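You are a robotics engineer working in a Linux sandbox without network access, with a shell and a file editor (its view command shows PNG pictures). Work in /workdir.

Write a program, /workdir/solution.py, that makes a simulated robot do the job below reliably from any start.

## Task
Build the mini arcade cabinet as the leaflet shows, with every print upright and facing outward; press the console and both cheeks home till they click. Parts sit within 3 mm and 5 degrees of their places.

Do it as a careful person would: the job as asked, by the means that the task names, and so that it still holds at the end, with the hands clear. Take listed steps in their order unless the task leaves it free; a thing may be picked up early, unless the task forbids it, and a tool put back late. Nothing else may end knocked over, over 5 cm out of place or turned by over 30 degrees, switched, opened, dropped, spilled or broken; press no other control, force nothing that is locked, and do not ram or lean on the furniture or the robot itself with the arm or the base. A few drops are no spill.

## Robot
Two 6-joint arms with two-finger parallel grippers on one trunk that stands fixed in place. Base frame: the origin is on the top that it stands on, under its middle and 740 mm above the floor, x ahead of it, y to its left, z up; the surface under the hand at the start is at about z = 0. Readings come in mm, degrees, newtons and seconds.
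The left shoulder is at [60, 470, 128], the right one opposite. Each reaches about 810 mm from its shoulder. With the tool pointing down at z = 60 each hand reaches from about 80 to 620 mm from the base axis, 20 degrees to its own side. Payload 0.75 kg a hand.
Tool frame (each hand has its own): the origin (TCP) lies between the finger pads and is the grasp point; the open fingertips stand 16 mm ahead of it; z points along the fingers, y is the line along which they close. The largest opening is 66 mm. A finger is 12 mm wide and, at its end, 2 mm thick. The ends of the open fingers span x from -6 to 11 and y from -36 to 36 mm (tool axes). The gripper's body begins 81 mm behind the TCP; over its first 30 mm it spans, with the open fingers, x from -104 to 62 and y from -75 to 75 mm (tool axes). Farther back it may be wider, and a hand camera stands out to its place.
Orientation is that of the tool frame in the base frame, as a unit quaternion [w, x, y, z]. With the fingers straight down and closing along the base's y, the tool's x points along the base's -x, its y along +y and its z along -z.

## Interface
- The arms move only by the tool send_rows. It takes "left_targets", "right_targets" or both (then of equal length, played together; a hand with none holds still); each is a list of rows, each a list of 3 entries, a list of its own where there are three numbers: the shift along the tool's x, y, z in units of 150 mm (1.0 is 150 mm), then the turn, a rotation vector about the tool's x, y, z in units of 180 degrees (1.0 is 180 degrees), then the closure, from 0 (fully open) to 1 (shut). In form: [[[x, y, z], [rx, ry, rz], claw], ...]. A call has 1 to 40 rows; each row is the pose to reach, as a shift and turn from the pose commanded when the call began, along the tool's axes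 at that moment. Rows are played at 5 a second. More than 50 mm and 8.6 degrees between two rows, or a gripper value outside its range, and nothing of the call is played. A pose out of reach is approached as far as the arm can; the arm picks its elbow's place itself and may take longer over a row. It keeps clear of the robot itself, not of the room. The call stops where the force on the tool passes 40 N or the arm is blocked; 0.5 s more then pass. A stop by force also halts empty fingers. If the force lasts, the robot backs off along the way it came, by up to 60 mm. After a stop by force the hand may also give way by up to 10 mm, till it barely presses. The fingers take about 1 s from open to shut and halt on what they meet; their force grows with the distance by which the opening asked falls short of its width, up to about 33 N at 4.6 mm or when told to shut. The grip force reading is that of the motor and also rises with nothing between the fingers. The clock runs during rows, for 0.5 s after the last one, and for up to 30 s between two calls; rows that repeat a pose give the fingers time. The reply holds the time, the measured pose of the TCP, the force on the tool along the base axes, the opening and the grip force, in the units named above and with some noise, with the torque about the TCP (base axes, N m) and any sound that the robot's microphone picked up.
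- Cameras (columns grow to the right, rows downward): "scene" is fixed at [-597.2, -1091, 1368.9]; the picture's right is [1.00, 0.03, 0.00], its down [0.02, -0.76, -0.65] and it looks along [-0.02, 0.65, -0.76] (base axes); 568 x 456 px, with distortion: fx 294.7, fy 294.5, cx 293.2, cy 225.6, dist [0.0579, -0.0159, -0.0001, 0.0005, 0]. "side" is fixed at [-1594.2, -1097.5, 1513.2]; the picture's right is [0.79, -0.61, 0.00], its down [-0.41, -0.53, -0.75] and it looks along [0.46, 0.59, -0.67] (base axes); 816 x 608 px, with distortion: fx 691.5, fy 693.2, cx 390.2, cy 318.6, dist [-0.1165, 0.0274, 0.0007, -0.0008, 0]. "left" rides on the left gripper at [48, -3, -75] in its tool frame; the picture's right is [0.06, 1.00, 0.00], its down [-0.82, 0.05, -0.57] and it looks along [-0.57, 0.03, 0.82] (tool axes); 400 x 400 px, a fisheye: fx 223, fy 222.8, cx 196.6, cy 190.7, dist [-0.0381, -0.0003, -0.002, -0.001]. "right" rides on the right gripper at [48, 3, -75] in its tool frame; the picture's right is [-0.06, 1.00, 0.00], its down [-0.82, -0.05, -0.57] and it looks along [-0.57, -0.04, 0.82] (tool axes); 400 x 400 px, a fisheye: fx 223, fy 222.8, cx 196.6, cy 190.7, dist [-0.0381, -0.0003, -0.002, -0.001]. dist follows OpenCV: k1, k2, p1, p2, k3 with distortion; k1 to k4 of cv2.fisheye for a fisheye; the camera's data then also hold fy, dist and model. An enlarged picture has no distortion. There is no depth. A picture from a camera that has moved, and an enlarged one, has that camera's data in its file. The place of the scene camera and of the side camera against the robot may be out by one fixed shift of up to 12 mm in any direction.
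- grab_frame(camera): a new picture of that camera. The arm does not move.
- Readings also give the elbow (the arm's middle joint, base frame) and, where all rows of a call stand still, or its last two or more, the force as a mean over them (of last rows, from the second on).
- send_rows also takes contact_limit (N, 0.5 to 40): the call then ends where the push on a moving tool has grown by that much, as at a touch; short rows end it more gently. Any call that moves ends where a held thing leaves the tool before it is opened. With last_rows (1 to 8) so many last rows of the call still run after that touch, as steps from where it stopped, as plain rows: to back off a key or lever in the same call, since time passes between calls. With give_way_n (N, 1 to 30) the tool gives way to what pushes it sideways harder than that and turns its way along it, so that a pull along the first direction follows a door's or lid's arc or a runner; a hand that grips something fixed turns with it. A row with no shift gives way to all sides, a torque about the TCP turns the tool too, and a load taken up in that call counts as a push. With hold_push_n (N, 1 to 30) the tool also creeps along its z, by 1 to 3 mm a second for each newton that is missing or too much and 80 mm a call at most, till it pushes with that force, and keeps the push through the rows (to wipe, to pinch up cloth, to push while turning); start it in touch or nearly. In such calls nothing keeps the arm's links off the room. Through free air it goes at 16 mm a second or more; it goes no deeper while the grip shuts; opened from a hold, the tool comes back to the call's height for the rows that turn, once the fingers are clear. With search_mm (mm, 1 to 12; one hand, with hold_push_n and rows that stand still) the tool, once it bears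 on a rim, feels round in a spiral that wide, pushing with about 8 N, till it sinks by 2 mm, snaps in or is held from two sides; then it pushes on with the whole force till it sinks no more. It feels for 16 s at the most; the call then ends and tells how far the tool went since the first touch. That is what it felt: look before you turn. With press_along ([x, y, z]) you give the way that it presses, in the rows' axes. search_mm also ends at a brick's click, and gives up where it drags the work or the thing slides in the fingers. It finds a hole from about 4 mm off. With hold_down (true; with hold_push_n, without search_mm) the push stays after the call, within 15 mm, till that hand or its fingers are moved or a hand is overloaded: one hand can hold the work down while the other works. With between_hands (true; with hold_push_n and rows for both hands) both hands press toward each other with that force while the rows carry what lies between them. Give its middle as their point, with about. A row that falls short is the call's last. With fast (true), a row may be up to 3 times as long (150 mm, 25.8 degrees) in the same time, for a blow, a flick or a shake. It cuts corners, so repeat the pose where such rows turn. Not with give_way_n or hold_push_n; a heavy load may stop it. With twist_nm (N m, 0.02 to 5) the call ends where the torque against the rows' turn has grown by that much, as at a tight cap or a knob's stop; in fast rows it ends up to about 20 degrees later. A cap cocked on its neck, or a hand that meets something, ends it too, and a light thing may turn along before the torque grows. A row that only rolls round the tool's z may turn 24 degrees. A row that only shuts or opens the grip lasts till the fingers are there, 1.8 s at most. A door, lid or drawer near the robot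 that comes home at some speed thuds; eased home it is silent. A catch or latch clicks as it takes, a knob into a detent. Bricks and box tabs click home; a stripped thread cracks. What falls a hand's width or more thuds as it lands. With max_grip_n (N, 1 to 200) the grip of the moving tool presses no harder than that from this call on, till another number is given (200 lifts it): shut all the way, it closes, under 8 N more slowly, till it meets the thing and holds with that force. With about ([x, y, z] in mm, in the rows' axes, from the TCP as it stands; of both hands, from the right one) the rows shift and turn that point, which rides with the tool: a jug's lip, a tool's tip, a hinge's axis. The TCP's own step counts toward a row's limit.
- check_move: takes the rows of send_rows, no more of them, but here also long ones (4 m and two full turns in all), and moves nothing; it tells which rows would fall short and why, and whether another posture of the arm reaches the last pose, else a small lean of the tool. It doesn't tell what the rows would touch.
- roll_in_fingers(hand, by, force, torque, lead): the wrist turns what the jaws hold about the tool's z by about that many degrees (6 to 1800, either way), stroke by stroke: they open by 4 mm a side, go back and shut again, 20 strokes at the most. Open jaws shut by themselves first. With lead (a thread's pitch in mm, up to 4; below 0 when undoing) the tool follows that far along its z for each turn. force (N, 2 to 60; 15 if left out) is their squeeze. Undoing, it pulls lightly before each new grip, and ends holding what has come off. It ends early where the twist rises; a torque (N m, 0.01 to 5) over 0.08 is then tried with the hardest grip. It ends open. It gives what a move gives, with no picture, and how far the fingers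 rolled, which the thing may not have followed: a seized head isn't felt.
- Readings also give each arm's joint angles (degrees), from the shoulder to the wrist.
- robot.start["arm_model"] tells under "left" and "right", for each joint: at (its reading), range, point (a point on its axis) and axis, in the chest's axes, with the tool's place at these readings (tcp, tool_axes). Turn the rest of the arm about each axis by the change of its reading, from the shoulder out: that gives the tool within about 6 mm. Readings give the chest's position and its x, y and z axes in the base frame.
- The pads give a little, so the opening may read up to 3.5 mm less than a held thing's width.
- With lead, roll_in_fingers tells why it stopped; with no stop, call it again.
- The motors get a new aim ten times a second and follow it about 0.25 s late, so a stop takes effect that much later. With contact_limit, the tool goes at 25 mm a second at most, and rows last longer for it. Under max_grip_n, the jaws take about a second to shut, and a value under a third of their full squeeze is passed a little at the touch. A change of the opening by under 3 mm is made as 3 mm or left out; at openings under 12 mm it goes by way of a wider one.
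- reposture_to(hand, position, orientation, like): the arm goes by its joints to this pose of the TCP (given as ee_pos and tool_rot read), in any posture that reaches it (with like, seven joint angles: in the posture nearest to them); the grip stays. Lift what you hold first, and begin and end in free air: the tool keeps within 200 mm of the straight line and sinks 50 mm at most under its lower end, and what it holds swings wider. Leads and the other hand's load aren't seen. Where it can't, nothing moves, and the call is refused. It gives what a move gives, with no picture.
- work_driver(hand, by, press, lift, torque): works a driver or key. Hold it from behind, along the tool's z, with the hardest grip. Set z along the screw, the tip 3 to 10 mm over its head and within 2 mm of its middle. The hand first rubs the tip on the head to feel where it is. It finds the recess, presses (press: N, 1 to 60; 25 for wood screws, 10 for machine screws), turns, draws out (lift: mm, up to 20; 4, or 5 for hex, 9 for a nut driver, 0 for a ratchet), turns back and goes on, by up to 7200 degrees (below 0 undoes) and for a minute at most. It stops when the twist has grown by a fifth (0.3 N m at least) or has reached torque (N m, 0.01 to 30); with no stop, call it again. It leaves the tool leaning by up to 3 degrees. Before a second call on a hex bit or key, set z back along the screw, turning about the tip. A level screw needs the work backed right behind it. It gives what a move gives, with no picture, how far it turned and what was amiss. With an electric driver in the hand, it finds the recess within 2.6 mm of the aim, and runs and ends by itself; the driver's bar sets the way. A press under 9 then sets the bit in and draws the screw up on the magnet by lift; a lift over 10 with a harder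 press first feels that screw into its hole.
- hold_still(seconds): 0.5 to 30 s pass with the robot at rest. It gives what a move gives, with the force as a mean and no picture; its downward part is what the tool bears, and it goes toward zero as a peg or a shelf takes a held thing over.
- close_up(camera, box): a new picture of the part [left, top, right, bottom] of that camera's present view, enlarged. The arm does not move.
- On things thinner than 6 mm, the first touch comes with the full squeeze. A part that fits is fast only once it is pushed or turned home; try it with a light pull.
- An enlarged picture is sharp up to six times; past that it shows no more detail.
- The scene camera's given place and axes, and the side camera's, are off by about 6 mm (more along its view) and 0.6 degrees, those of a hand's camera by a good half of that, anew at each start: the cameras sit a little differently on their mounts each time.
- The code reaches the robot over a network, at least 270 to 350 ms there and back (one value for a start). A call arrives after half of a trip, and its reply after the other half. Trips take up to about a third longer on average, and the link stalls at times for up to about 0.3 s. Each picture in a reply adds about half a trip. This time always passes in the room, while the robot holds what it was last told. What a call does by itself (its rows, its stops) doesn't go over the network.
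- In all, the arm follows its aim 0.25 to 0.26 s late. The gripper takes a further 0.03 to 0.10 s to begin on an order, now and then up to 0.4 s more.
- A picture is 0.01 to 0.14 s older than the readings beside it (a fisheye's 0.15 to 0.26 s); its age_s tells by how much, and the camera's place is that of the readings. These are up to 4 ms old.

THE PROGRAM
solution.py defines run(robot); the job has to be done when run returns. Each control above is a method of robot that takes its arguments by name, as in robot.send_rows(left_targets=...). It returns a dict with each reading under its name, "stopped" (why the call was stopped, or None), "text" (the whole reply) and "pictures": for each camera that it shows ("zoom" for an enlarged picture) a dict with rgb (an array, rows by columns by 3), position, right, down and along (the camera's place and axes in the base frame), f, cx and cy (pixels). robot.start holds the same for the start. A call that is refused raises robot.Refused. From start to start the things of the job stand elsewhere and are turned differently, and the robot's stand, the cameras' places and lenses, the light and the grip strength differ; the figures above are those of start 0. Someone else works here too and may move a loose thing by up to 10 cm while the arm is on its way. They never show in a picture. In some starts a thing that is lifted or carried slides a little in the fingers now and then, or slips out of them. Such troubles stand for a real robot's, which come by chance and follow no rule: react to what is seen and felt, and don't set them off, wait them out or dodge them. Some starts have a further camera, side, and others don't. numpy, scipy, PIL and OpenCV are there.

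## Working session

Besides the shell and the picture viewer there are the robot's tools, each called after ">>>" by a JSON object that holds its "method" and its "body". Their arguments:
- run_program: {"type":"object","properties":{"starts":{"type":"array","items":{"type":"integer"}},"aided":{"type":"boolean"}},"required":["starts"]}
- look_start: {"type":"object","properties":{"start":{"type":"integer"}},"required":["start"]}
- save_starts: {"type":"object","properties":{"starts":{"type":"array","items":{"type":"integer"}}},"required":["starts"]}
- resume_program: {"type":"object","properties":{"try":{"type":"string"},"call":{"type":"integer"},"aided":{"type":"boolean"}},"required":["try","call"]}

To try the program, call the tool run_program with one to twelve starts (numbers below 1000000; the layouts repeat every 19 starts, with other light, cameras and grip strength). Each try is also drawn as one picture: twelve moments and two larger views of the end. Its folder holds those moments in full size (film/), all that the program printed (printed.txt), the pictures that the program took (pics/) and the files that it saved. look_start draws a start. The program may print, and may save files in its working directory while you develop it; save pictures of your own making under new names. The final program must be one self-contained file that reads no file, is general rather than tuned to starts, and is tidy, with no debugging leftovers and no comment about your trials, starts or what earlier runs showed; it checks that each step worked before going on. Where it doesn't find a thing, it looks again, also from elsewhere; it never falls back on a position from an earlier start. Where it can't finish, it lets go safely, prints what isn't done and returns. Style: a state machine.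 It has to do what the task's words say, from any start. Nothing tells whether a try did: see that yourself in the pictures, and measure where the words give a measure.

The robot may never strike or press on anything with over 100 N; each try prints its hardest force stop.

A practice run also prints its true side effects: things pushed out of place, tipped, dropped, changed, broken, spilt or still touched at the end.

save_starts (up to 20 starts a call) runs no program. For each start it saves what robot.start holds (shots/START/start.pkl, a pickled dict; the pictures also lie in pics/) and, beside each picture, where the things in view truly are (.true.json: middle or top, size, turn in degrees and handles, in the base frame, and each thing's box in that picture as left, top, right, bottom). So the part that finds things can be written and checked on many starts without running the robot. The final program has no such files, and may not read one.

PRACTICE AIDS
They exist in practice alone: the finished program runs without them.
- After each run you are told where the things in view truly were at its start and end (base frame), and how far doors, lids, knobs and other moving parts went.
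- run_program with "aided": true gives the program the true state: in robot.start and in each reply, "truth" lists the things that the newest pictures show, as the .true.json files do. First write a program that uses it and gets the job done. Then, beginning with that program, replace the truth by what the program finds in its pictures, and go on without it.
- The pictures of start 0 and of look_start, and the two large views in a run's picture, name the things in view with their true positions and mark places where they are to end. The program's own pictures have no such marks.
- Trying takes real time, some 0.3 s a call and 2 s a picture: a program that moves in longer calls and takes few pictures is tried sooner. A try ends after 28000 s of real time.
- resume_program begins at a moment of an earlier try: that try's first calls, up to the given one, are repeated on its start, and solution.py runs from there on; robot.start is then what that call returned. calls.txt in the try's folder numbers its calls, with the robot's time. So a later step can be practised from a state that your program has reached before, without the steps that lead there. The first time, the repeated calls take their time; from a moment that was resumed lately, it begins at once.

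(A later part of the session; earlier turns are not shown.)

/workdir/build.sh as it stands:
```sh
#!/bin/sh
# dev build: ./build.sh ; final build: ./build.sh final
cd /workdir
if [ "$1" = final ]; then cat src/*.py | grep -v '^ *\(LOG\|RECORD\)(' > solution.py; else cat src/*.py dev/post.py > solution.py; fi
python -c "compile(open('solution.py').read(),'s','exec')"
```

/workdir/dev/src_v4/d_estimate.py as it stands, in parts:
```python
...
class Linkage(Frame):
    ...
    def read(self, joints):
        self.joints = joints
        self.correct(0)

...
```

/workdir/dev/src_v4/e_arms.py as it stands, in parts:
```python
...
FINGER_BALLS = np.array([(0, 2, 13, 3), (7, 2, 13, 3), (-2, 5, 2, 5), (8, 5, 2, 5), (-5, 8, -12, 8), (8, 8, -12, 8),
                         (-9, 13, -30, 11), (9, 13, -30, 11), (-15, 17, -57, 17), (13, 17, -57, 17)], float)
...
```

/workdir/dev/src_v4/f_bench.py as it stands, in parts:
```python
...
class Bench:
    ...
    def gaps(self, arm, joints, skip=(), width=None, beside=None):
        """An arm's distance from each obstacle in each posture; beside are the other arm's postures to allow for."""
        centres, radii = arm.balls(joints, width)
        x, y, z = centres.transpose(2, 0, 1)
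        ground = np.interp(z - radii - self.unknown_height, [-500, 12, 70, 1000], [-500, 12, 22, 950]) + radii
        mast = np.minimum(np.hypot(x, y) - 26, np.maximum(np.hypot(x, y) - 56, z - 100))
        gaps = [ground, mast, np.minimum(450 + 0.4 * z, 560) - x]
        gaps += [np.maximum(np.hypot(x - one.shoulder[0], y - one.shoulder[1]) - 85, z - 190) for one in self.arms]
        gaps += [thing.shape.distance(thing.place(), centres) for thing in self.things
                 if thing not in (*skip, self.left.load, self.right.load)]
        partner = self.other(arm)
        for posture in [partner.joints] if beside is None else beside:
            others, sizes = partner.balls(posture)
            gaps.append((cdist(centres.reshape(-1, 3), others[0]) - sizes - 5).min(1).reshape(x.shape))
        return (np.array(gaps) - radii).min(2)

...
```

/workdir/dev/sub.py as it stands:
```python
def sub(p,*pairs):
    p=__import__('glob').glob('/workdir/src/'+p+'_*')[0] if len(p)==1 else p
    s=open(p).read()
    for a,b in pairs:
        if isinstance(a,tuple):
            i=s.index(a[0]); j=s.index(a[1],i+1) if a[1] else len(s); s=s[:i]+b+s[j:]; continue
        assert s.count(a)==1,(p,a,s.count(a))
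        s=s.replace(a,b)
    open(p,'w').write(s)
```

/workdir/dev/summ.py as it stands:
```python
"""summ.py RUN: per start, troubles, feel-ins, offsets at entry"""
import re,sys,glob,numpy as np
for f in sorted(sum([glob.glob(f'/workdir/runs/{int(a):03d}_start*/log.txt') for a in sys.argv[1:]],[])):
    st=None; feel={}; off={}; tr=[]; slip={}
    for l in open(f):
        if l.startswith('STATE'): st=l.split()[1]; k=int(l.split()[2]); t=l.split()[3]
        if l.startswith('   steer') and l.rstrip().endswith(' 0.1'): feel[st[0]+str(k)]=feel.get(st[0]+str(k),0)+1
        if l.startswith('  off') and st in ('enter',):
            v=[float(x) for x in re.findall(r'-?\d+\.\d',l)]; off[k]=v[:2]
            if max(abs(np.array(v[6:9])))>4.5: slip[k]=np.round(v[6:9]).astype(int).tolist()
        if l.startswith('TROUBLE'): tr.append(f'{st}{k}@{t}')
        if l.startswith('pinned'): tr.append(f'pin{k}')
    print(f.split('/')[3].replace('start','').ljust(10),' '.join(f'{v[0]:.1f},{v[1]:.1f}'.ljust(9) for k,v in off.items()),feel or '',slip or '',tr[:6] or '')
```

```bash
cd /workdir && python - <<'E'
exec(open('/workdir/dev/sub.py').read())
sub('f',('''        gaps = [ground, mast, np.minimum(450 + 0.4 * z, 560) - x]
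''','''        far_edge = np.minimum(450 + 0.4 * z, 560) - x
        # Other things may lie at the table's ends, so only the fingers go low there.
        ends = np.where(radii > FINGER_BALLS[:, 3].max(), np.maximum(z - 65, 375 - abs(y)), 1e3)
        gaps = [ground, mast, far_edge, ends]
'''))
E
./build.sh && export OMP_NUM_THREADS=1 OPENBLAS_NUM_THREADS=1 && (python dev/mock.py 19 21 27 & python dev/mock.py 28 35 37; wait) | cut -c1-200; grep -h "view left" /tmp/mock35.txt | tail -8
```

```text
19 done 8 648 105 421 14 512 ['site [195.0   5.0] -76.0 [15.0 15.0 15.0 15.0 15.0 13.7 14.5 15.0] 22.8']
28 done 8 674 102 424 14 510 ['site [195.0   0.0] -76.0 [15.0 15.0 15.0 15.0 15.0 13.7 14.5 15.0] 22.5']
21 done 8 649 105 422 14 526 ['site [165.0  60.0] -76.0 [15.0 15.0 15.0  5.8 15.0  6.8  8.9 12.4] 56.5']
35 done 8 650 105 423 14 498 ['site [195.0   0.0] -76.0 [15.0 15.0 15.0 15.0 15.0 13.7 14.4 15.0] 19.1']
27 done 8 684 100 425 15 507 ['site [195.0  15.0] -76.0 [15.0 13.3 14.7 15.0 15.0 14.1 14.5 11.9] 30.5']
37 done 8 664 105 424 15 519 ['site [195.0  55.0] -76.0 [15.0 15.0 15.0 15.0 15.0 11.2 12.9 13.3] 23.8']
  view left 30 45 1.0 27 270 17.6 4.0
  view left 60 33 1.2 27 210 19.1 2.0
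  view left 60 45 1.6 27 210 59.0 11.3
  view left 60 33 1.0 27 180 10.6 5.1
  view left 60 33 1.0 27 30 17.5 5.1
  view left 345 33 1.0 27 0 16.8 8.7
  view left 210 45 1.0 27 270 20.6 9.0
  view left 45 12 1.0 27 60 23.7 11.2
```

>>> {"method": "run_program", "body": {"starts": [58,59,60,61,62,63,64,65,66,67,68,69]}}

```text
start 58: the program ran to its end; ended at 884 s after 584 calls; force stops 0; side effects: none; picture: runs/018_start58/film.png
truly, at the start (base frame, mm): cabinet plinth middle [185.0, -29.0, 15.0], turned -18.0 degrees; battery pack middle [204.0, -260.0, 22.0], turned -90.0 degrees; service panel middle [171.0, 193.0, 74.0], turned -96.0 degrees; screen panel middle [127.0, 198.0, 49.0], turned -96.0 degrees; marquee roof middle [134.0, -260.0, 17.0], turned -90.0 degrees; control console middle [272.0, -260.0, 37.0], turned -90.0 degrees; yellow side cheek middle [246.0, 225.0, 80.0], turned -96.0 degrees; black side cheek middle [237.0, 145.0, 80.0], turned -96.0 degrees; mini cabinet leaflet middle [520.0, -25.0, 133.0], turned -87.0 degrees; panel rack middle [198.0, 190.0, 10.0], turned -96.0 degrees; cabinet parts tray middle [200.0, -260.0, 6.0], turned -90.0 degrees; yellow t-shirt middle [349.0, 467.0, 32.0], its own corners (two of the hem, then the upper outer ends) [[344.0, 546.0, 1.0], [353.0, 474.0, 1.0], [251.0, 418.0, 1.0], [426.0, 522.0, 1.0]], the middle of its top edge [327.0, 383.0, 5.0], 20% lying open
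truly, at the end (base frame, mm): cabinet plinth middle [190.0, 4.0, 15.0], turned -75.0 degrees; battery pack middle [213.0, 10.0, 37.0], turned -75.0 degrees; service panel middle [229.0, 15.0, 89.0], turned -75.0 degrees; screen panel middle [199.0, 7.0, 114.0], turned -75.0 degrees; marquee roof middle [209.0, 9.0, 163.0], turned -74.0 degrees; control console middle [171.0, -2.0, 52.0], turned -75.0 degrees; yellow side cheek middle [177.0, 45.0, 85.0], turned -75.0 degrees; black side cheek middle [199.0, -38.0, 85.0], turned -75.0 degrees; yellow t-shirt middle [349.0, 467.0, 32.0], its own corners (two of the hem, then the upper outer ends) [[344.0, 546.0, 1.0], [353.0, 474.0, 1.0], [251.0, 418.0, 1.0], [426.0, 522.0, 1.0]], the middle of its top edge [327.0, 383.0, 5.0], 20% lying open; cabinet parts tray middle [200.0, -261.0, 6.0], turned -90.0 degrees; panel rack middle [196.0, 195.0, 10.0], turned -96.0 degrees; mini cabinet leaflet middle [520.0, -25.0, 133.0], turned -87.0 degrees; yellow filament spool middle [630.0, 501.0, 90.0], turned -105.0 degrees; black filament spool middle [630.0, 505.0, 30.0], turned -65.0 degrees
The cabinet is built.

start 59: the program ran to its end; ended at 899 s after 634 calls; force stops 0; side effects: none; picture: runs/018_start59/film.png
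truly, at the start (base frame, mm): cabinet plinth middle [255.0, 78.0, 15.0], turned 154.0 degrees; battery pack middle [204.0, -160.0, 22.0], turned -90.0 degrees; service panel middle [170.0, 280.0, 74.0], turned -81.0 degrees; screen panel middle [127.0, 273.0, 49.0], turned -81.0 degrees; marquee roof middle [134.0, -160.0, 17.0], turned -90.0 degrees; control console middle [272.0, -160.0, 37.0], turned -90.0 degrees; yellow side cheek middle [235.0, 330.0, 80.0], turned -81.0 degrees; black side cheek middle [247.0, 251.0, 80.0], turned -81.0 degrees; mug middle [640.0, -480.0, 48.0], turned -50.0 degrees; panel rack middle [198.0, 284.0, 10.0], turned -81.0 degrees; yellow t-shirt middle [349.0, 567.0, 32.0], its own corners (two of the hem, then the upper outer ends) [[345.0, 646.0, 1.0], [353.0, 574.0, 1.0], [251.0, 518.0, 1.0], [426.0, 622.0, 1.0]], the middle of its top edge [327.0, 483.0, 5.0], 20% lying open; cabinet parts tray middle [200.0, -160.0, 6.0], turned -90.0 degrees
truly, at the end (base frame, mm): cabinet plinth middle [165.0, 60.0, 15.0], turned -76.0 degrees; battery pack middle [188.0, 66.0, 37.0], turned -76.0 degrees; service panel middle [203.0, 70.0, 89.0], turned -77.0 degrees; screen panel middle [174.0, 62.0, 114.0], turned -76.0 degrees; marquee roof middle [184.0, 65.0, 163.0], turned -76.0 degrees; control console middle [145.0, 55.0, 52.0], turned -76.0 degrees; yellow side cheek middle [152.0, 101.0, 85.0], turned -76.0 degrees; black side cheek middle [173.0, 17.0, 85.0], turned -76.0 degrees; panel rack middle [196.0, 287.0, 10.0], turned -81.0 degrees; cabinet parts tray middle [199.0, -162.0, 6.0], turned -90.0 degrees; yellow t-shirt middle [349.0, 567.0, 32.0], its own corners (two of the hem, then the upper outer ends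) [[345.0, 646.0, 1.0], [353.0, 574.0, 1.0], [251.0, 518.0, 1.0], [426.0, 622.0, 1.0]], the middle of its top edge [327.0, 483.0, 5.0], 20% lying open; mini cabinet leaflet middle [501.0, 61.0, 133.0], turned -99.0 degrees; mug middle [640.0, -480.0, 48.0], turned -50.0 degrees
In the state 'enter': the console has not entered its seat
The cabinet is built.

start 60: the program ran to its end; ended at 807 s after 576 calls; force stops 0; side effects: none; picture: runs/018_start60/film.png
truly, at the start (base frame, mm): cabinet plinth middle [216.0, -28.0, 15.0], turned -162.0 degrees; battery pack middle [225.0, -288.0, 22.0], turned -89.0 degrees; service panel middle [173.0, 189.0, 74.0], turned -86.0 degrees; screen panel middle [129.0, 186.0, 49.0], turned -86.0 degrees; marquee roof middle [48.0, -211.0, 12.0], turned -109.0 degrees; control console middle [293.0, -287.0, 37.0], turned -89.0 degrees; yellow side cheek middle [241.0, 233.0, 80.0], turned -86.0 degrees; black side cheek middle [246.0, 153.0, 80.0], turned -86.0 degrees; panel rack middle [201.0, 191.0, 10.0], turned -86.0 degrees; mini cabinet leaflet middle [509.0, 1.0, 133.0], turned -99.0 degrees; yellow t-shirt middle [349.0, 467.0, 32.0], its own corners (two of the hem, then the upper outer ends) [[344.0, 546.0, 1.0], [353.0, 474.0, 1.0], [251.0, 418.0, 1.0], [426.0, 522.0, 1.0]], the middle of its top edge [327.0, 383.0, 5.0], 20% lying open; cabinet parts tray middle [221.0, -288.0, 6.0], turned -89.0 degrees; yellow filament spool middle [630.0, 501.0, 90.0], turned -105.0 degrees; black filament spool middle [630.0, 505.0, 30.0], turned -65.0 degrees
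truly, at the end (base frame, mm): cabinet plinth middle [189.0, 11.0, 15.0], turned -77.0 degrees; battery pack middle [212.0, 17.0, 37.0], turned 103.0 degrees; service panel middle [228.0, 20.0, 89.0], turned -76.0 degrees; screen panel middle [198.0, 13.0, 114.0], turned -76.0 degrees; marquee roof middle [208.0, 15.0, 163.0], turned -77.0 degrees; control console middle [169.0, 6.0, 52.0], turned -76.0 degrees; yellow side cheek middle [177.0, 52.0, 85.0], turned -77.0 degrees; black side cheek middle [197.0, -31.0, 85.0], turned -76.0 degrees; yellow t-shirt middle [349.0, 467.0, 32.0], its own corners (two of the hem, then the upper outer ends) [[344.0, 546.0, 1.0], [353.0, 474.0, 1.0], [251.0, 418.0, 1.0], [426.0, 522.0, 1.0]], the middle of its top edge [327.0, 383.0, 5.0], 20% lying open; cabinet parts tray middle [220.0, -290.0, 6.0], turned -89.0 degrees; panel rack middle [199.0, 195.0, 10.0], turned -87.0 degrees; yellow filament spool middle [630.0, 501.0, 90.0], turned -105.0 degrees; mini cabinet leaflet middle [509.0, 1.0, 133.0], turned -99.0 degrees; black filament spool middle [630.0, 505.0, 30.0], turned -65.0 degrees
The cabinet is built.

start 61: the program ran to its end; ended at 824 s after 568 calls; force stops 0; side effects: none; picture: runs/018_start61/film.png
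truly, at the start (base frame, mm): cabinet plinth middle [267.0, 11.0, 15.0], turned 177.0 degrees; battery pack middle [235.0, -214.0, 22.0], turned -78.0 degrees; service panel middle [167.0, 233.0, 74.0], turned -91.0 degrees; screen panel middle [123.0, 234.0, 49.0], turned -91.0 degrees; marquee roof middle [31.0, -180.0, 12.0], turned 109.0 degrees; control console middle [302.0, -199.0, 37.0], turned -78.0 degrees; yellow side cheek middle [239.0, 271.0, 80.0], turned -91.0 degrees; black side cheek middle [237.0, 191.0, 80.0], turned -91.0 degrees; mini cabinet leaflet middle [535.0, 40.0, 133.0], turned -96.0 degrees; yellow t-shirt middle [349.0, 517.0, 32.0], its own corners (two of the hem, then the upper outer ends) [[344.0, 596.0, 1.0], [353.0, 524.0, 1.0], [251.0, 468.0, 1.0], [426.0, 572.0, 1.0]], the middle of its top edge [327.0, 433.0, 5.0], 20% lying open; panel rack middle [195.0, 232.0, 10.0], turned -91.0 degrees; cabinet parts tray middle [231.0, -215.0, 6.0], turned -78.0 degrees; yellow filament spool middle [630.0, 551.0, 90.0], turned -105.0 degrees; black filament spool middle [630.0, 555.0, 30.0], turned -65.0 degrees
truly, at the end (base frame, mm): cabinet plinth middle [196.0, 49.0, 15.0], turned -76.0 degrees; battery pack middle [220.0, 56.0, 37.0], turned 104.0 degrees; service panel middle [235.0, 60.0, 89.0], turned -76.0 degrees; screen panel middle [205.0, 51.0, 114.0], turned -76.0 degrees; marquee roof middle [216.0, 54.0, 163.0], turned -76.0 degrees; control console middle [177.0, 44.0, 52.0], turned -76.0 degrees; yellow side cheek middle [184.0, 90.0, 85.0], turned -76.0 degrees; black side cheek middle [205.0, 7.0, 85.0], turned -76.0 degrees; cabinet parts tray middle [230.0, -216.0, 6.0], turned -78.0 degrees; yellow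 t-shirt middle [349.0, 517.0, 32.0], its own corners (two of the hem, then the upper outer ends) [[344.0, 596.0, 1.0], [353.0, 524.0, 1.0], [251.0, 468.0, 1.0], [426.0, 572.0, 1.0]], the middle of its top edge [327.0, 433.0, 5.0], 20% lying open; panel rack middle [193.0, 236.0, 10.0], turned -92.0 degrees; mini cabinet leaflet middle [535.0, 40.0, 133.0], turned -96.0 degrees; yellow filament spool middle [630.0, 551.0, 90.0], turned -105.0 degrees; mug middle [640.0, -530.0, 48.0], turned -50.0 degrees
The cabinet is built.

start 62: the program ran to its end; ended at 773 s after 573 calls; force stops 0; side effects: none; picture: runs/018_start62/film.png
truly, at the start (base frame, mm): cabinet plinth middle [236.0, 5.0, 15.0], turned 18.0 degrees; battery pack middle [204.0, -260.0, 22.0], turned -90.0 degrees; service panel middle [172.0, 200.0, 74.0], turned -90.0 degrees; screen panel middle [128.0, 200.0, 49.0], turned -90.0 degrees; marquee roof middle [134.0, -260.0, 17.0], turned -90.0 degrees; control console middle [272.0, -260.0, 37.0], turned -90.0 degrees; yellow side cheek middle [243.0, 240.0, 80.0], turned -90.0 degrees; black side cheek middle [243.0, 160.0, 80.0], turned -90.0 degrees; panel rack middle [200.0, 200.0, 10.0], turned -90.0 degrees; mini cabinet leaflet middle [537.0, -47.0, 133.0], turned -82.0 degrees; cabinet parts tray middle [200.0, -260.0, 6.0], turned -90.0 degrees; yellow t-shirt middle [349.0, 467.0, 32.0], its own corners (two of the hem, then the upper outer ends) [[344.0, 546.0, 1.0], [353.0, 474.0, 1.0], [251.0, 418.0, 1.0], [426.0, 522.0, 1.0]], the middle of its top edge [327.0, 383.0, 5.0], 20% lying open
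truly, at the end (base frame, mm): cabinet plinth middle [194.0, 3.0, 15.0], turned -77.0 degrees; battery pack middle [217.0, 9.0, 37.0], turned -77.0 degrees; service panel middle [232.0, 13.0, 89.0], turned -77.0 degrees; screen panel middle [202.0, 5.0, 114.0], turned -77.0 degrees; marquee roof middle [213.0, 7.0, 163.0], turned -76.0 degrees; control console middle [174.0, -2.0, 52.0], turned -77.0 degrees; yellow side cheek middle [182.0, 44.0, 85.0], turned -77.0 degrees; black side cheek middle [202.0, -39.0, 85.0], turned -77.0 degrees; yellow t-shirt middle [349.0, 467.0, 32.0], its own corners (two of the hem, then the upper outer ends) [[344.0, 546.0, 1.0], [353.0, 474.0, 1.0], [251.0, 418.0, 1.0], [426.0, 522.0, 1.0]], the middle of its top edge [327.0, 383.0, 5.0], 20% lying open; cabinet parts tray middle [199.0, -261.0, 6.0], turned -90.0 degrees; panel rack middle [196.0, 207.0, 10.0], turned -90.0 degrees; yellow filament spool middle [630.0, 501.0, 90.0], turned -105.0 degrees; mini cabinet leaflet middle [537.0, -47.0, 133.0], turned -82.0 degrees; black filament spool middle [630.0, 505.0, 30.0], turned -65.0 degrees
The cabinet is built.

start 63: the program ran to its end; ended at 841 s after 583 calls; force stops 0; side effects: none; picture: runs/018_start63/film.png
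truly, at the start (base frame, mm): cabinet plinth middle [163.0, -6.0, 15.0], turned 156.0 degrees; battery pack middle [204.0, -260.0, 22.0], turned -90.0 degrees; service panel middle [162.0, 197.0, 74.0], turned -86.0 degrees; screen panel middle [118.0, 195.0, 49.0], turned -86.0 degrees; marquee roof middle [134.0, -260.0, 17.0], turned -90.0 degrees; control console middle [272.0, -260.0, 37.0], turned -90.0 degrees; yellow side cheek middle [230.0, 242.0, 80.0], turned -86.0 degrees; black side cheek middle [235.0, 162.0, 80.0], turned -86.0 degrees; mini cabinet leaflet middle [491.0, -44.0, 133.0], turned -74.0 degrees; panel rack middle [190.0, 199.0, 10.0], turned -86.0 degrees; cabinet parts tray middle [200.0, -260.0, 6.0], turned -90.0 degrees; yellow t-shirt middle [349.0, 467.0, 32.0], its own corners (two of the hem, then the upper outer ends) [[344.0, 546.0, 1.0], [353.0, 474.0, 1.0], [251.0, 418.0, 1.0], [426.0, 522.0, 1.0]], the middle of its top edge [327.0, 383.0, 5.0], 20% lying open
truly, at the end (base frame, mm): cabinet plinth middle [193.0, 6.0, 15.0], turned -76.0 degrees; battery pack middle [217.0, 12.0, 37.0], turned -76.0 degrees; service panel middle [232.0, 16.0, 89.0], turned -77.0 degrees; screen panel middle [202.0, 8.0, 114.0], turned -77.0 degrees; marquee roof middle [212.0, 11.0, 163.0], turned -76.0 degrees; control console middle [174.0, 1.0, 52.0], turned -76.0 degrees; yellow side cheek middle [181.0, 47.0, 85.0], turned -76.0 degrees; black side cheek middle [201.0, -36.0, 85.0], turned -76.0 degrees; yellow t-shirt middle [349.0, 467.0, 32.0], its own corners (two of the hem, then the upper outer ends) [[344.0, 546.0, 1.0], [353.0, 474.0, 1.0], [251.0, 418.0, 1.0], [426.0, 522.0, 1.0]], the middle of its top edge [327.0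, 383.0, 5.0], 20% lying open; cabinet parts tray middle [199.0, -262.0, 6.0], turned -90.0 degrees; panel rack middle [188.0, 204.0, 10.0], turned -87.0 degrees; mini cabinet leaflet middle [491.0, -44.0, 133.0], turned -74.0 degrees; yellow filament spool middle [630.0, 501.0, 90.0], turned -105.0 degrees; black filament spool middle [630.0, 505.0, 30.0], turned -65.0 degrees
The cabinet is built.

start 64: the program ran to its end; ended at 854 s after 584 calls; force stops 0; side effects: none; picture: runs/018_start64/film.png
truly, at the start (base frame, mm): cabinet plinth middle [242.0, -30.0, 15.0], turned -98.0 degrees; battery pack middle [240.0, -301.0, 22.0], turned -38.0 degrees; service panel middle [158.0, 207.0, 74.0], turned -103.0 degrees; screen panel middle [115.0, 217.0, 49.0], turned -103.0 degrees; marquee roof middle [120.0, -258.0, 17.0], turned -97.0 degrees; control console middle [352.0, -205.0, 32.0], turned 84.0 degrees; yellow side cheek middle [236.0, 229.0, 80.0], turned -103.0 degrees; black side cheek middle [217.0, 152.0, 80.0], turned -103.0 degrees; panel rack middle [185.0, 201.0, 10.0], turned -103.0 degrees; mini cabinet leaflet middle [537.0, -72.0, 133.0], turned -99.0 degrees; cabinet parts tray middle [185.0, -267.0, 6.0], turned -97.0 degrees; yellow t-shirt middle [349.0, 467.0, 32.0], its own corners (two of the hem, then the upper outer ends) [[344.0, 546.0, 1.0], [353.0, 474.0, 1.0], [251.0, 418.0, 1.0], [426.0, 522.0, 1.0]], the middle of its top edge [327.0, 383.0, 5.0], 20% lying open
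truly, at the end (base frame, mm): cabinet plinth middle [196.0, 5.0, 15.0], turned -75.0 degrees; battery pack middle [219.0, 12.0, 37.0], turned 105.0 degrees; service panel middle [234.0, 16.0, 89.0], turned -75.0 degrees; screen panel middle [205.0, 7.0, 114.0], turned -75.0 degrees; marquee roof middle [215.0, 10.0, 163.0], turned -75.0 degrees; control console middle [177.0, 0.0, 52.0], turned -75.0 degrees; yellow side cheek middle [183.0, 46.0, 85.0], turned -75.0 degrees; black side cheek middle [205.0, -37.0, 85.0], turned -74.0 degrees; yellow t-shirt middle [349.0, 467.0, 32.0], its own corners (two of the hem, then the upper outer ends) [[344.0, 546.0, 1.0], [353.0, 474.0, 1.0], [251.0, 418.0, 1.0], [426.0, 522.0, 1.0]], the middle of its top edge [327.0, 383.0, 5.0], 20% lying open; cabinet parts tray middle [185.0, -267.0, 6.0], turned -97.0 degrees; panel rack middle [183.0, 204.0, 10.0], turned -103.0 degrees; mini cabinet leaflet middle [537.0, -72.0, 133.0], turned -99.0 degrees; yellow filament spool middle [630.0, 501.0, 90.0], turned -105.0 degrees; black filament spool middle [630.0, 505.0, 30.0], turned -65.0 degrees
The cabinet is built.

start 65: the program ran to its end; ended at 892 s after 610 calls; force stops 0; side effects: none; picture: runs/018_start65/film.png
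truly, at the start (base frame, mm): cabinet plinth middle [265.0, -25.0, 15.0], turned 8.0 degrees; battery pack middle [213.0, -316.0, 23.0], turned -111.0 degrees; service panel middle [175.0, 209.0, 74.0], turned -90.0 degrees; screen panel middle [131.0, 209.0, 49.0], turned -90.0 degrees; marquee roof middle [23.0, -262.0, 12.0], turned -108.0 degrees; control console middle [360.0, -205.0, 32.0], turned 63.0 degrees; yellow side cheek middle [246.0, 249.0, 80.0], turned -90.0 degrees; black side cheek middle [246.0, 169.0, 80.0], turned -90.0 degrees; mini cabinet leaflet middle [523.0, -68.0, 133.0], turned -93.0 degrees; yellow t-shirt middle [349.0, 467.0, 32.0], its own corners (two of the hem, then the upper outer ends) [[345.0, 546.0, 1.0], [353.0, 474.0, 1.0], [251.0, 418.0, 1.0], [426.0, 522.0, 1.0]], the middle of its top edge [327.0, 383.0, 5.0], 20% lying open; cabinet parts tray middle [200.0, -260.0, 6.0], turned -90.0 degrees; panel rack middle [203.0, 209.0, 10.0], turned -90.0 degrees; yellow filament spool middle [630.0, 501.0, 90.0], turned -105.0 degrees; black filament spool middle [630.0, 505.0, 30.0], turned -65.0 degrees
truly, at the end (base frame, mm): cabinet plinth middle [196.0, 11.0, 15.0], turned -75.0 degrees; battery pack middle [219.0, 18.0, 37.0], turned 105.0 degrees; service panel middle [235.0, 22.0, 89.0], turned -75.0 degrees; screen panel middle [204.0, 13.0, 114.0], turned -75.0 degrees; marquee roof middle [215.0, 17.0, 163.0], turned -75.0 degrees; control console middle [176.0, 6.0, 52.0], turned -74.0 degrees; yellow side cheek middle [182.0, 52.0, 85.0], turned -75.0 degrees; black side cheek middle [205.0, -31.0, 85.0], turned -75.0 degrees; yellow t-shirt middle [349.0, 467.0, 32.0], its own corners (two of the hem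, then the upper outer ends) [[345.0, 546.0, 1.0], [353.0, 474.0, 1.0], [251.0, 418.0, 1.0], [426.0, 522.0, 1.0]], the middle of its top edge [327.0, 383.0, 5.0], 20% lying open; cabinet parts tray middle [194.0, -264.0, 6.0], turned -80.0 degrees; panel rack middle [200.0, 215.0, 10.0], turned -90.0 degrees; mini cabinet leaflet middle [523.0, -68.0, 133.0], turned -93.0 degrees; yellow filament spool middle [630.0, 501.0, 90.0], turned -105.0 degrees; black filament spool middle [630.0, 505.0, 30.0], turned -65.0 degrees
In the state 'grasp': the roof is no longer where it was seen
The cabinet is built.

start 66: the program ran to its end; ended at 838 s after 603 calls; force stops 0; side effects: none; picture: runs/018_start66/film.png
truly, at the start (base frame, mm): cabinet plinth middle [176.0, -27.0, 15.0], turned 37.0 degrees; battery pack middle [204.0, -260.0, 22.0], turned -90.0 degrees; service panel middle [157.0, 187.0, 74.0], turned -91.0 degrees; screen panel middle [113.0, 187.0, 49.0], turned -91.0 degrees; marquee roof middle [29.0, -229.0, 12.0], turned 98.0 degrees; control console middle [266.0, -250.0, 37.0], turned 61.0 degrees; yellow side cheek middle [228.0, 226.0, 80.0], turned -91.0 degrees; black side cheek middle [227.0, 146.0, 80.0], turned -91.0 degrees; mini cabinet leaflet middle [494.0, -48.0, 133.0], turned -110.0 degrees; cabinet parts tray middle [200.0, -260.0, 6.0], turned -90.0 degrees; panel rack middle [185.0, 187.0, 10.0], turned -91.0 degrees; yellow t-shirt middle [349.0, 467.0, 32.0], its own corners (two of the hem, then the upper outer ends) [[345.0, 546.0, 1.0], [353.0, 474.0, 1.0], [251.0, 418.0, 1.0], [426.0, 522.0, 1.0]], the middle of its top edge [327.0, 383.0, 5.0], 20% lying open
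truly, at the end (base frame, mm): cabinet plinth middle [194.0, 2.0, 15.0], turned -74.0 degrees; battery pack middle [217.0, 9.0, 37.0], turned 106.0 degrees; service panel middle [232.0, 13.0, 89.0], turned -74.0 degrees; screen panel middle [203.0, 4.0, 114.0], turned -74.0 degrees; marquee roof middle [213.0, 7.0, 163.0], turned -74.0 degrees; control console middle [175.0, -3.0, 52.0], turned -75.0 degrees; yellow side cheek middle [181.0, 43.0, 85.0], turned -74.0 degrees; black side cheek middle [204.0, -40.0, 85.0], turned -74.0 degrees; yellow t-shirt middle [349.0, 467.0, 32.0], its own corners (two of the hem, then the upper outer ends) [[345.0, 546.0, 1.0], [353.0, 474.0, 1.0], [251.0, 418.0, 1.0], [426.0, 522.0, 1.0]], the middle of its top edge [327.0, 383.0, 5.0], 20% lying open; cabinet parts tray middle [199.0, -261.0, 6.0], turned -90.0 degrees; panel rack middle [182.0, 193.0, 10.0], turned -90.0 degrees; mini cabinet leaflet middle [494.0, -48.0, 133.0], turned -110.0 degrees; yellow filament spool middle [630.0, 501.0, 90.0], turned -105.0 degrees; black filament spool middle [630.0, 505.0, 30.0], turned -65.0 degrees
The cabinet is built.

start 67: the program ran to its end; ended at 833 s after 572 calls; force stops 0; side effects: none; picture: runs/018_start67/film.png
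truly, at the start (base frame, mm): cabinet plinth middle [173.0, -39.0, 15.0], turned -100.0 degrees; battery pack middle [204.0, -260.0, 22.0], turned -90.0 degrees; service panel middle [169.0, 166.0, 74.0], turned -81.0 degrees; screen panel middle [126.0, 159.0, 49.0], turned -81.0 degrees; marquee roof middle [134.0, -260.0, 17.0], turned -90.0 degrees; control console middle [32.0, -235.0, 32.0], turned -4.0 degrees; yellow side cheek middle [233.0, 217.0, 80.0], turned -81.0 degrees; black side cheek middle [245.0, 138.0, 80.0], turned -81.0 degrees; mini cabinet leaflet middle [519.0, -47.0, 133.0], turned -76.0 degrees; panel rack middle [197.0, 170.0, 10.0], turned -81.0 degrees; cabinet parts tray middle [200.0, -260.0, 6.0], turned -90.0 degrees; yellow t-shirt middle [349.0, 467.0, 32.0], its own corners (two of the hem, then the upper outer ends) [[344.0, 546.0, 1.0], [353.0, 474.0, 1.0], [251.0, 418.0, 1.0], [426.0, 522.0, 1.0]], the middle of its top edge [327.0, 383.0, 5.0], 20% lying open; yellow filament spool middle [630.0, 501.0, 90.0], turned -105.0 degrees; black filament spool middle [630.0, 505.0, 30.0], turned -65.0 degrees
truly, at the end (base frame, mm): cabinet plinth middle [189.0, -3.0, 15.0], turned -76.0 degrees; battery pack middle [213.0, 3.0, 37.0], turned -76.0 degrees; service panel middle [228.0, 6.0, 89.0], turned -76.0 degrees; screen panel middle [198.0, 0.0, 114.0], turned -76.0 degrees; marquee roof middle [209.0, 2.0, 163.0], turned -75.0 degrees; control console middle [170.0, -8.0, 52.0], turned -76.0 degrees; yellow side cheek middle [177.0, 38.0, 85.0], turned -76.0 degrees; black side cheek middle [198.0, -45.0, 85.0], turned -76.0 degrees; yellow t-shirt middle [349.0, 467.0, 32.0], its own corners (two of the hem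, then the upper outer ends) [[344.0, 546.0, 1.0], [353.0, 474.0, 1.0], [251.0, 418.0, 1.0], [426.0, 522.0, 1.0]], the middle of its top edge [327.0, 383.0, 5.0], 20% lying open; cabinet parts tray middle [199.0, -262.0, 6.0], turned -90.0 degrees; panel rack middle [195.0, 176.0, 10.0], turned -81.0 degrees; mini cabinet leaflet middle [519.0, -47.0, 133.0], turned -76.0 degrees; yellow filament spool middle [630.0, 501.0, 90.0], turned -105.0 degrees; black filament spool middle [630.0, 505.0, 30.0], turned -65.0 degrees
The cabinet is built.

start 68: the program ran to its end; ended at 975 s after 646 calls; force stops 0; side effects: none; picture: runs/018_start68/film.png
truly, at the start (base frame, mm): cabinet plinth middle [154.0, -60.0, 15.0], turned 154.0 degrees; battery pack middle [221.0, -267.0, 22.0], turned -81.0 degrees; service panel middle [157.0, 209.0, 74.0], turned -90.0 degrees; screen panel middle [113.0, 209.0, 49.0], turned -90.0 degrees; marquee roof middle [10.0, -266.0, 12.0], turned -86.0 degrees; control console middle [288.0, -256.0, 37.0], turned -81.0 degrees; yellow side cheek middle [228.0, 249.0, 80.0], turned -90.0 degrees; black side cheek middle [228.0, 169.0, 80.0], turned -90.0 degrees; mini cabinet leaflet middle [511.0, -4.0, 133.0], turned -105.0 degrees; cabinet parts tray middle [217.0, -267.0, 6.0], turned -81.0 degrees; panel rack middle [185.0, 209.0, 10.0], turned -90.0 degrees; yellow t-shirt middle [349.0, 467.0, 32.0], its own corners (two of the hem, then the upper outer ends) [[345.0, 546.0, 1.0], [353.0, 474.0, 1.0], [251.0, 418.0, 1.0], [426.0, 522.0, 1.0]], the middle of its top edge [327.0, 383.0, 5.0], 20% lying open; yellow filament spool middle [630.0, 501.0, 90.0], turned -105.0 degrees; black filament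 spool middle [630.0, 505.0, 30.0], turned -65.0 degrees
truly, at the end (base frame, mm): cabinet plinth middle [183.0, 8.0, 15.0], turned -73.0 degrees; battery pack middle [206.0, 15.0, 37.0], turned -73.0 degrees; service panel middle [221.0, 20.0, 89.0], turned -73.0 degrees; screen panel middle [191.0, 11.0, 114.0], turned -73.0 degrees; marquee roof middle [202.0, 13.0, 163.0], turned -73.0 degrees; control console middle [164.0, 2.0, 52.0], turned -73.0 degrees; yellow side cheek middle [168.0, 49.0, 85.0], turned -73.0 degrees; black side cheek middle [193.0, -34.0, 85.0], turned -73.0 degrees; yellow t-shirt middle [349.0, 467.0, 32.0], its own corners (two of the hem, then the upper outer ends) [[345.0, 546.0, 1.0], [353.0, 474.0, 1.0], [251.0, 418.0, 1.0], [426.0, 522.0, 1.0]], the middle of its top edge [327.0, 383.0, 5.0], 20% lying open; cabinet parts tray middle [216.0, -269.0, 6.0], turned -80.0 degrees; panel rack middle [183.0, 216.0, 10.0], turned -89.0 degrees; yellow filament spool middle [630.0, 501.0, 90.0], turned -105.0 degrees; mini cabinet leaflet middle [511.0, -4.0, 133.0], turned -105.0 degrees; black filament spool middle [630.0, 505.0, 30.0], turned -65.0 degrees
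In the state 'carry_over': the right arm was stopped: stopped in row 8 (right hand): the held thing left the tool; the commanded pose is now the measured one
In the state 'carry_over': the right arm was stopped: stopped in row 4 (right hand): the held thing left the tool; the commanded pose is now the measured one
The cabinet is built.

start 69: the program ran to its end; ended at 887 s after 621 calls; force stops 0; side effects: none; picture: runs/018_start69/film.png
truly, at the start (base frame, mm): cabinet plinth middle [221.0, -26.0, 15.0], turned 157.0 degrees; battery pack middle [148.0, -314.0, 22.0], turned -102.0 degrees; service panel middle [169.0, 183.0, 74.0], turned -85.0 degrees; screen panel middle [125.0, 180.0, 49.0], turned -85.0 degrees; marquee roof middle [37.0, -211.0, 12.0], turned 86.0 degrees; control console middle [272.0, -260.0, 37.0], turned -90.0 degrees; yellow side cheek middle [236.0, 228.0, 80.0], turned -85.0 degrees; black side cheek middle [243.0, 149.0, 80.0], turned -85.0 degrees; mini cabinet leaflet middle [498.0, -52.0, 133.0], turned -81.0 degrees; panel rack middle [197.0, 185.0, 10.0], turned -85.0 degrees; cabinet parts tray middle [200.0, -260.0, 6.0], turned -90.0 degrees; yellow t-shirt middle [349.0, 467.0, 32.0], its own corners (two of the hem, then the upper outer ends) [[344.0, 546.0, 1.0], [353.0, 474.0, 1.0], [251.0, 418.0, 1.0], [426.0, 522.0, 1.0]], the middle of its top edge [327.0, 383.0, 5.0], 20% lying open
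truly, at the end (base frame, mm): cabinet plinth middle [192.0, 1.0, 15.0], turned -77.0 degrees; battery pack middle [216.0, 7.0, 37.0], turned 103.0 degrees; service panel middle [231.0, 11.0, 89.0], turned -77.0 degrees; screen panel middle [200.0, 3.0, 114.0], turned -77.0 degrees; marquee roof middle [211.0, 5.0, 163.0], turned -77.0 degrees; control console middle [172.0, -4.0, 52.0], turned -77.0 degrees; yellow side cheek middle [180.0, 42.0, 85.0], turned -77.0 degrees; black side cheek middle [200.0, -42.0, 85.0], turned -77.0 degrees; yellow t-shirt middle [349.0, 467.0, 32.0], its own corners (two of the hem, then the upper outer ends) [[344.0, 546.0, 1.0], [353.0, 474.0, 1.0], [251.0, 418.0, 1.0], [426.0, 522.0, 1.0]], the middle of its top edge [327.0, 383.0, 5.0], 20% lying open; cabinet parts tray middle [200.0, -261.0, 6.0], turned -90.0 degrees; panel rack middle [194.0, 191.0, 10.0], turned -86.0 degrees; mini cabinet leaflet middle [498.0, -52.0, 133.0], turned -81.0 degrees; yellow filament spool middle [630.0, 501.0, 90.0], turned -105.0 degrees; black filament spool middle [630.0, 505.0, 30.0], turned -65.0 degrees
In the state 'carry_over': the right arm was stopped: stopped in row 8 (right hand): the held thing left the tool; the commanded pose is now the measured one
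The cabinet is built.
```

```bash
cd /workdir && python dev/summ.py 18; for s in 68 69; do grep -n -B4 -A14 "^TROUBLE" runs/018_start$s/log.txt | grep -v steer | cut -c1-150; done
```

```text
018_58     0.2,0.5   -0.9,-0.5 0.0,-0.3  0.7,0.4   -0.4,0.3  -0.2,-0.4 0.1,-1.0  {'e1': 2} {3: [0, 3, -12]} 
018_59     0.1,-0.2  0.2,-0.2  0.4,0.1   0.4,0.3   -0.1,0.1  0.4,0.1   0.4,-0.3  {'e2': 22}  ['enter2@280.2']
018_60     0.7,0.6   -0.1,0.4  -0.0,-0.4 0.5,0.2   -0.3,0.1  -0.3,-0.2 -0.4,-0.9   
018_61     0.6,-0.7  0.1,0.3   0.2,0.2   0.7,-0.5  -0.5,0.1  -0.6,0.8  0.3,-0.6  {'e1': 1}  
018_62     -0.4,0.2  -0.0,0.2  0.5,0.7   0.9,0.5   -0.1,0.3  0.1,-0.2  -0.3,-0.3   
018_63     -0.1,0.7  -0.4,0.2  0.5,0.5   0.9,-0.5  -0.6,-0.3 0.4,-0.4  0.3,-0.3   {7: [1, 0, -6]} 
018_64     0.9,-0.7  -0.8,-0.4 0.5,0.3   1.0,-0.2  -0.2,0.1  0.6,-0.7  0.4,-0.5  {'e1': 5}  
018_65     0.3,0.7   -1.1,-0.6 0.4,0.4   0.4,0.7   0.4,0.5   0.5,-0.3  -0.2,-0.1   ['pin1', 'grasp7@790.3']
018_66     0.2,0.1   -1.1,-0.9 0.1,0.4   0.8,-0.2  -0.5,-0.1 -0.1,-0.3 0.1,0.2   {'e1': 21, 'e2': 1}  
018_67     0.9,0.2   -0.1,0.2  0.8,0.5   0.6,-0.3  0.1,0.3   0.2,0.2   -0.1,0.5  {'e1': 1}  
018_68     0.1,-0.4  0.2,-0.4  0.3,0.2   0.6,-0.6  -0.3,-0.1 -0.9,0.4  -0.7,0.6  {'e3': 3} {5: [2, 0, -9], 7: [0, 0, -10]} ['carry_over0@136.8', 'carry_over0@178.1']
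018_69     -0.2,0.3  -0.2,0.1  0.7,0.5   0.6,0.2   -0.7,-0.1 -0.4,1.0  -0.1,0.3   {1: [0, 0, -8], 3: [0, 0, -8], 5: [-6, 0, -18], 6: [-8, 1, -1], 7: [-3, 0, -5]} ['carry_over0@109.7', 'pin1']
83-STATE lift 0 134.2
84-STATE carry_over 0 136.8
85-  way right 16 [11.7 12.0] [ 73.6  44.7  58.7   0.6  76.3 -29.7]
86-   !! 139.8 ['stopped in row 8 (right hand): the held thing left the tool; the commanded pose is now the measured one']
87:TROUBLE the right arm was stopped: stopped in row 8 (right hand): the held thing left the tool; the commanded pose is now the measured one
88-STATE recover 0 139.8
89-STATE find 0 145.4
90-  view right 270 84 1.0 27 0 16.6 10.7
91-  pic 22 r battery:0.95(1.8,0.9)
92-  view right 285 45 1.0 27 30 15.4 4.5
93-  identify plinth ['0.26/-0.31', '0.31/-0.21']
94-  pic 23 r plinth17:0.31(4.8,3.1)
95-  recognise plinth [(1.68, 153, -46), (1.51, 153, -46), (1.47, 153, -46), (1.19, 156, -50)]
96-  identify plinth ['0.83/0.73', '0.70/0.56', '0.70/0.56', '0.83/0.73', '0.82/0.72', '0.70/0.55']
97-  pic 24 r plinth17:0.83(1.0,179.8)
98-  view right 285 45 1.0 27 30 10.3 5.8
99-  identify plinth ['0.85/0.75', '0.66/0.52']
100-  pic 25 r plinth17:0.85(0.5,180.0)
101-site [180.0   5.0] -76.0 [15.0 15.0 15.0 15.0 15.0 13.9 14.5 15.0] 36.7
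--
114-STATE lift 0 175.6
115-STATE carry_over 0 178.1
116-  way right 4 [11.3 12.0] [ 73.7  44.2  59.5   0.1  75.6 -29.6]
117-   !! 180.3 ['stopped in row 4 (right hand): the held thing left the tool; the commanded pose is now the measured one']
118:TROUBLE the right arm was stopped: stopped in row 4 (right hand): the held thing left the tool; the commanded pose is now the measured one
119-STATE recover 0 180.3
120-STATE find 0 184.8
121-  view right 255 45 1.0 27 270 12.2 4.1
122-  identify plinth ['0.29/-0.02', '0.31/0.03']
123-  pic 28 r plinth17:0.31(6.6,4.4)
124-  recognise plinth [(1.71, 155, -40), (1.51, 155, -40)]
125-  identify plinth ['0.84/0.75', '0.66/0.54', '0.66/0.55', '0.84/0.75']
126-  pic 29 r plinth17:0.84(0.4,0.3)
127-  view right 255 45 1.0 27 270 6.5 5.6
128-  identify plinth ['0.83/0.71', '0.68/0.54']
129-  pic 30 r plinth17:0.83(0.1,180.0)
130-site [180.0   5.0] -76.0 [15.0 15.0 15.0 15.0 15.0 13.8 14.5 15.0] 36.9
131-  option ('right', 21.6, 0.0, 15, [14.0, 21.0, 14.0])
132-STATE grasp 0 196.3
69-STATE lift 0 107.3
70-STATE carry_over 0 109.7
71-  way right 0 [11.2 12.0] [ 71.4  45.0  58.2   0.0  78.3 -32.6]
72-   !! 112.4 ['stopped in row 8 (right hand): the held thing left the tool; the commanded pose is now the measured one']
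73:TROUBLE the right arm was stopped: stopped in row 8 (right hand): the held thing left the tool; the commanded pose is now the measured one
74-STATE recover 0 112.4
75-STATE find 0 117.4
76-  view left 105 58 1.0 27 270 15.2 9.5
77-  way left 2 [12.0 12.0] [-67.5  20.9  89.0  -5.2  45.9  15.0]
78-  identify plinth ['0.12/-0.22', '0.10/-0.23']
79-  pic 20 l plinth17:0.12(0.0,180.0)
80-  recognise plinth [(1.73, 251, 27), (1.62, 251, 27), (1.6, 251, 27), (1.31, 246, 25)]
81-  identify plinth ['0.91/0.83', '0.75/0.64', '0.91/0.83', '0.75/0.64', '0.75/0.64', '0.91/0.83']
82-  pic 21 l plinth17:0.91(0.4,0.3)
83-  view left 90 58 1.0 27 300 10.6 7.4
84-  identify plinth ['0.85/0.75', '0.67/0.52']
85-  pic 22 l plinth17:0.85(1.3,180.0)
86-site [195.0   0.0] -76.0 [15.0 10.3 15.0 15.0 15.0 13.7 14.1 15.0] 24.5
87-  option ('right', 21.6, 0.0, 15, [14.0, 21.0, 14.0])
```

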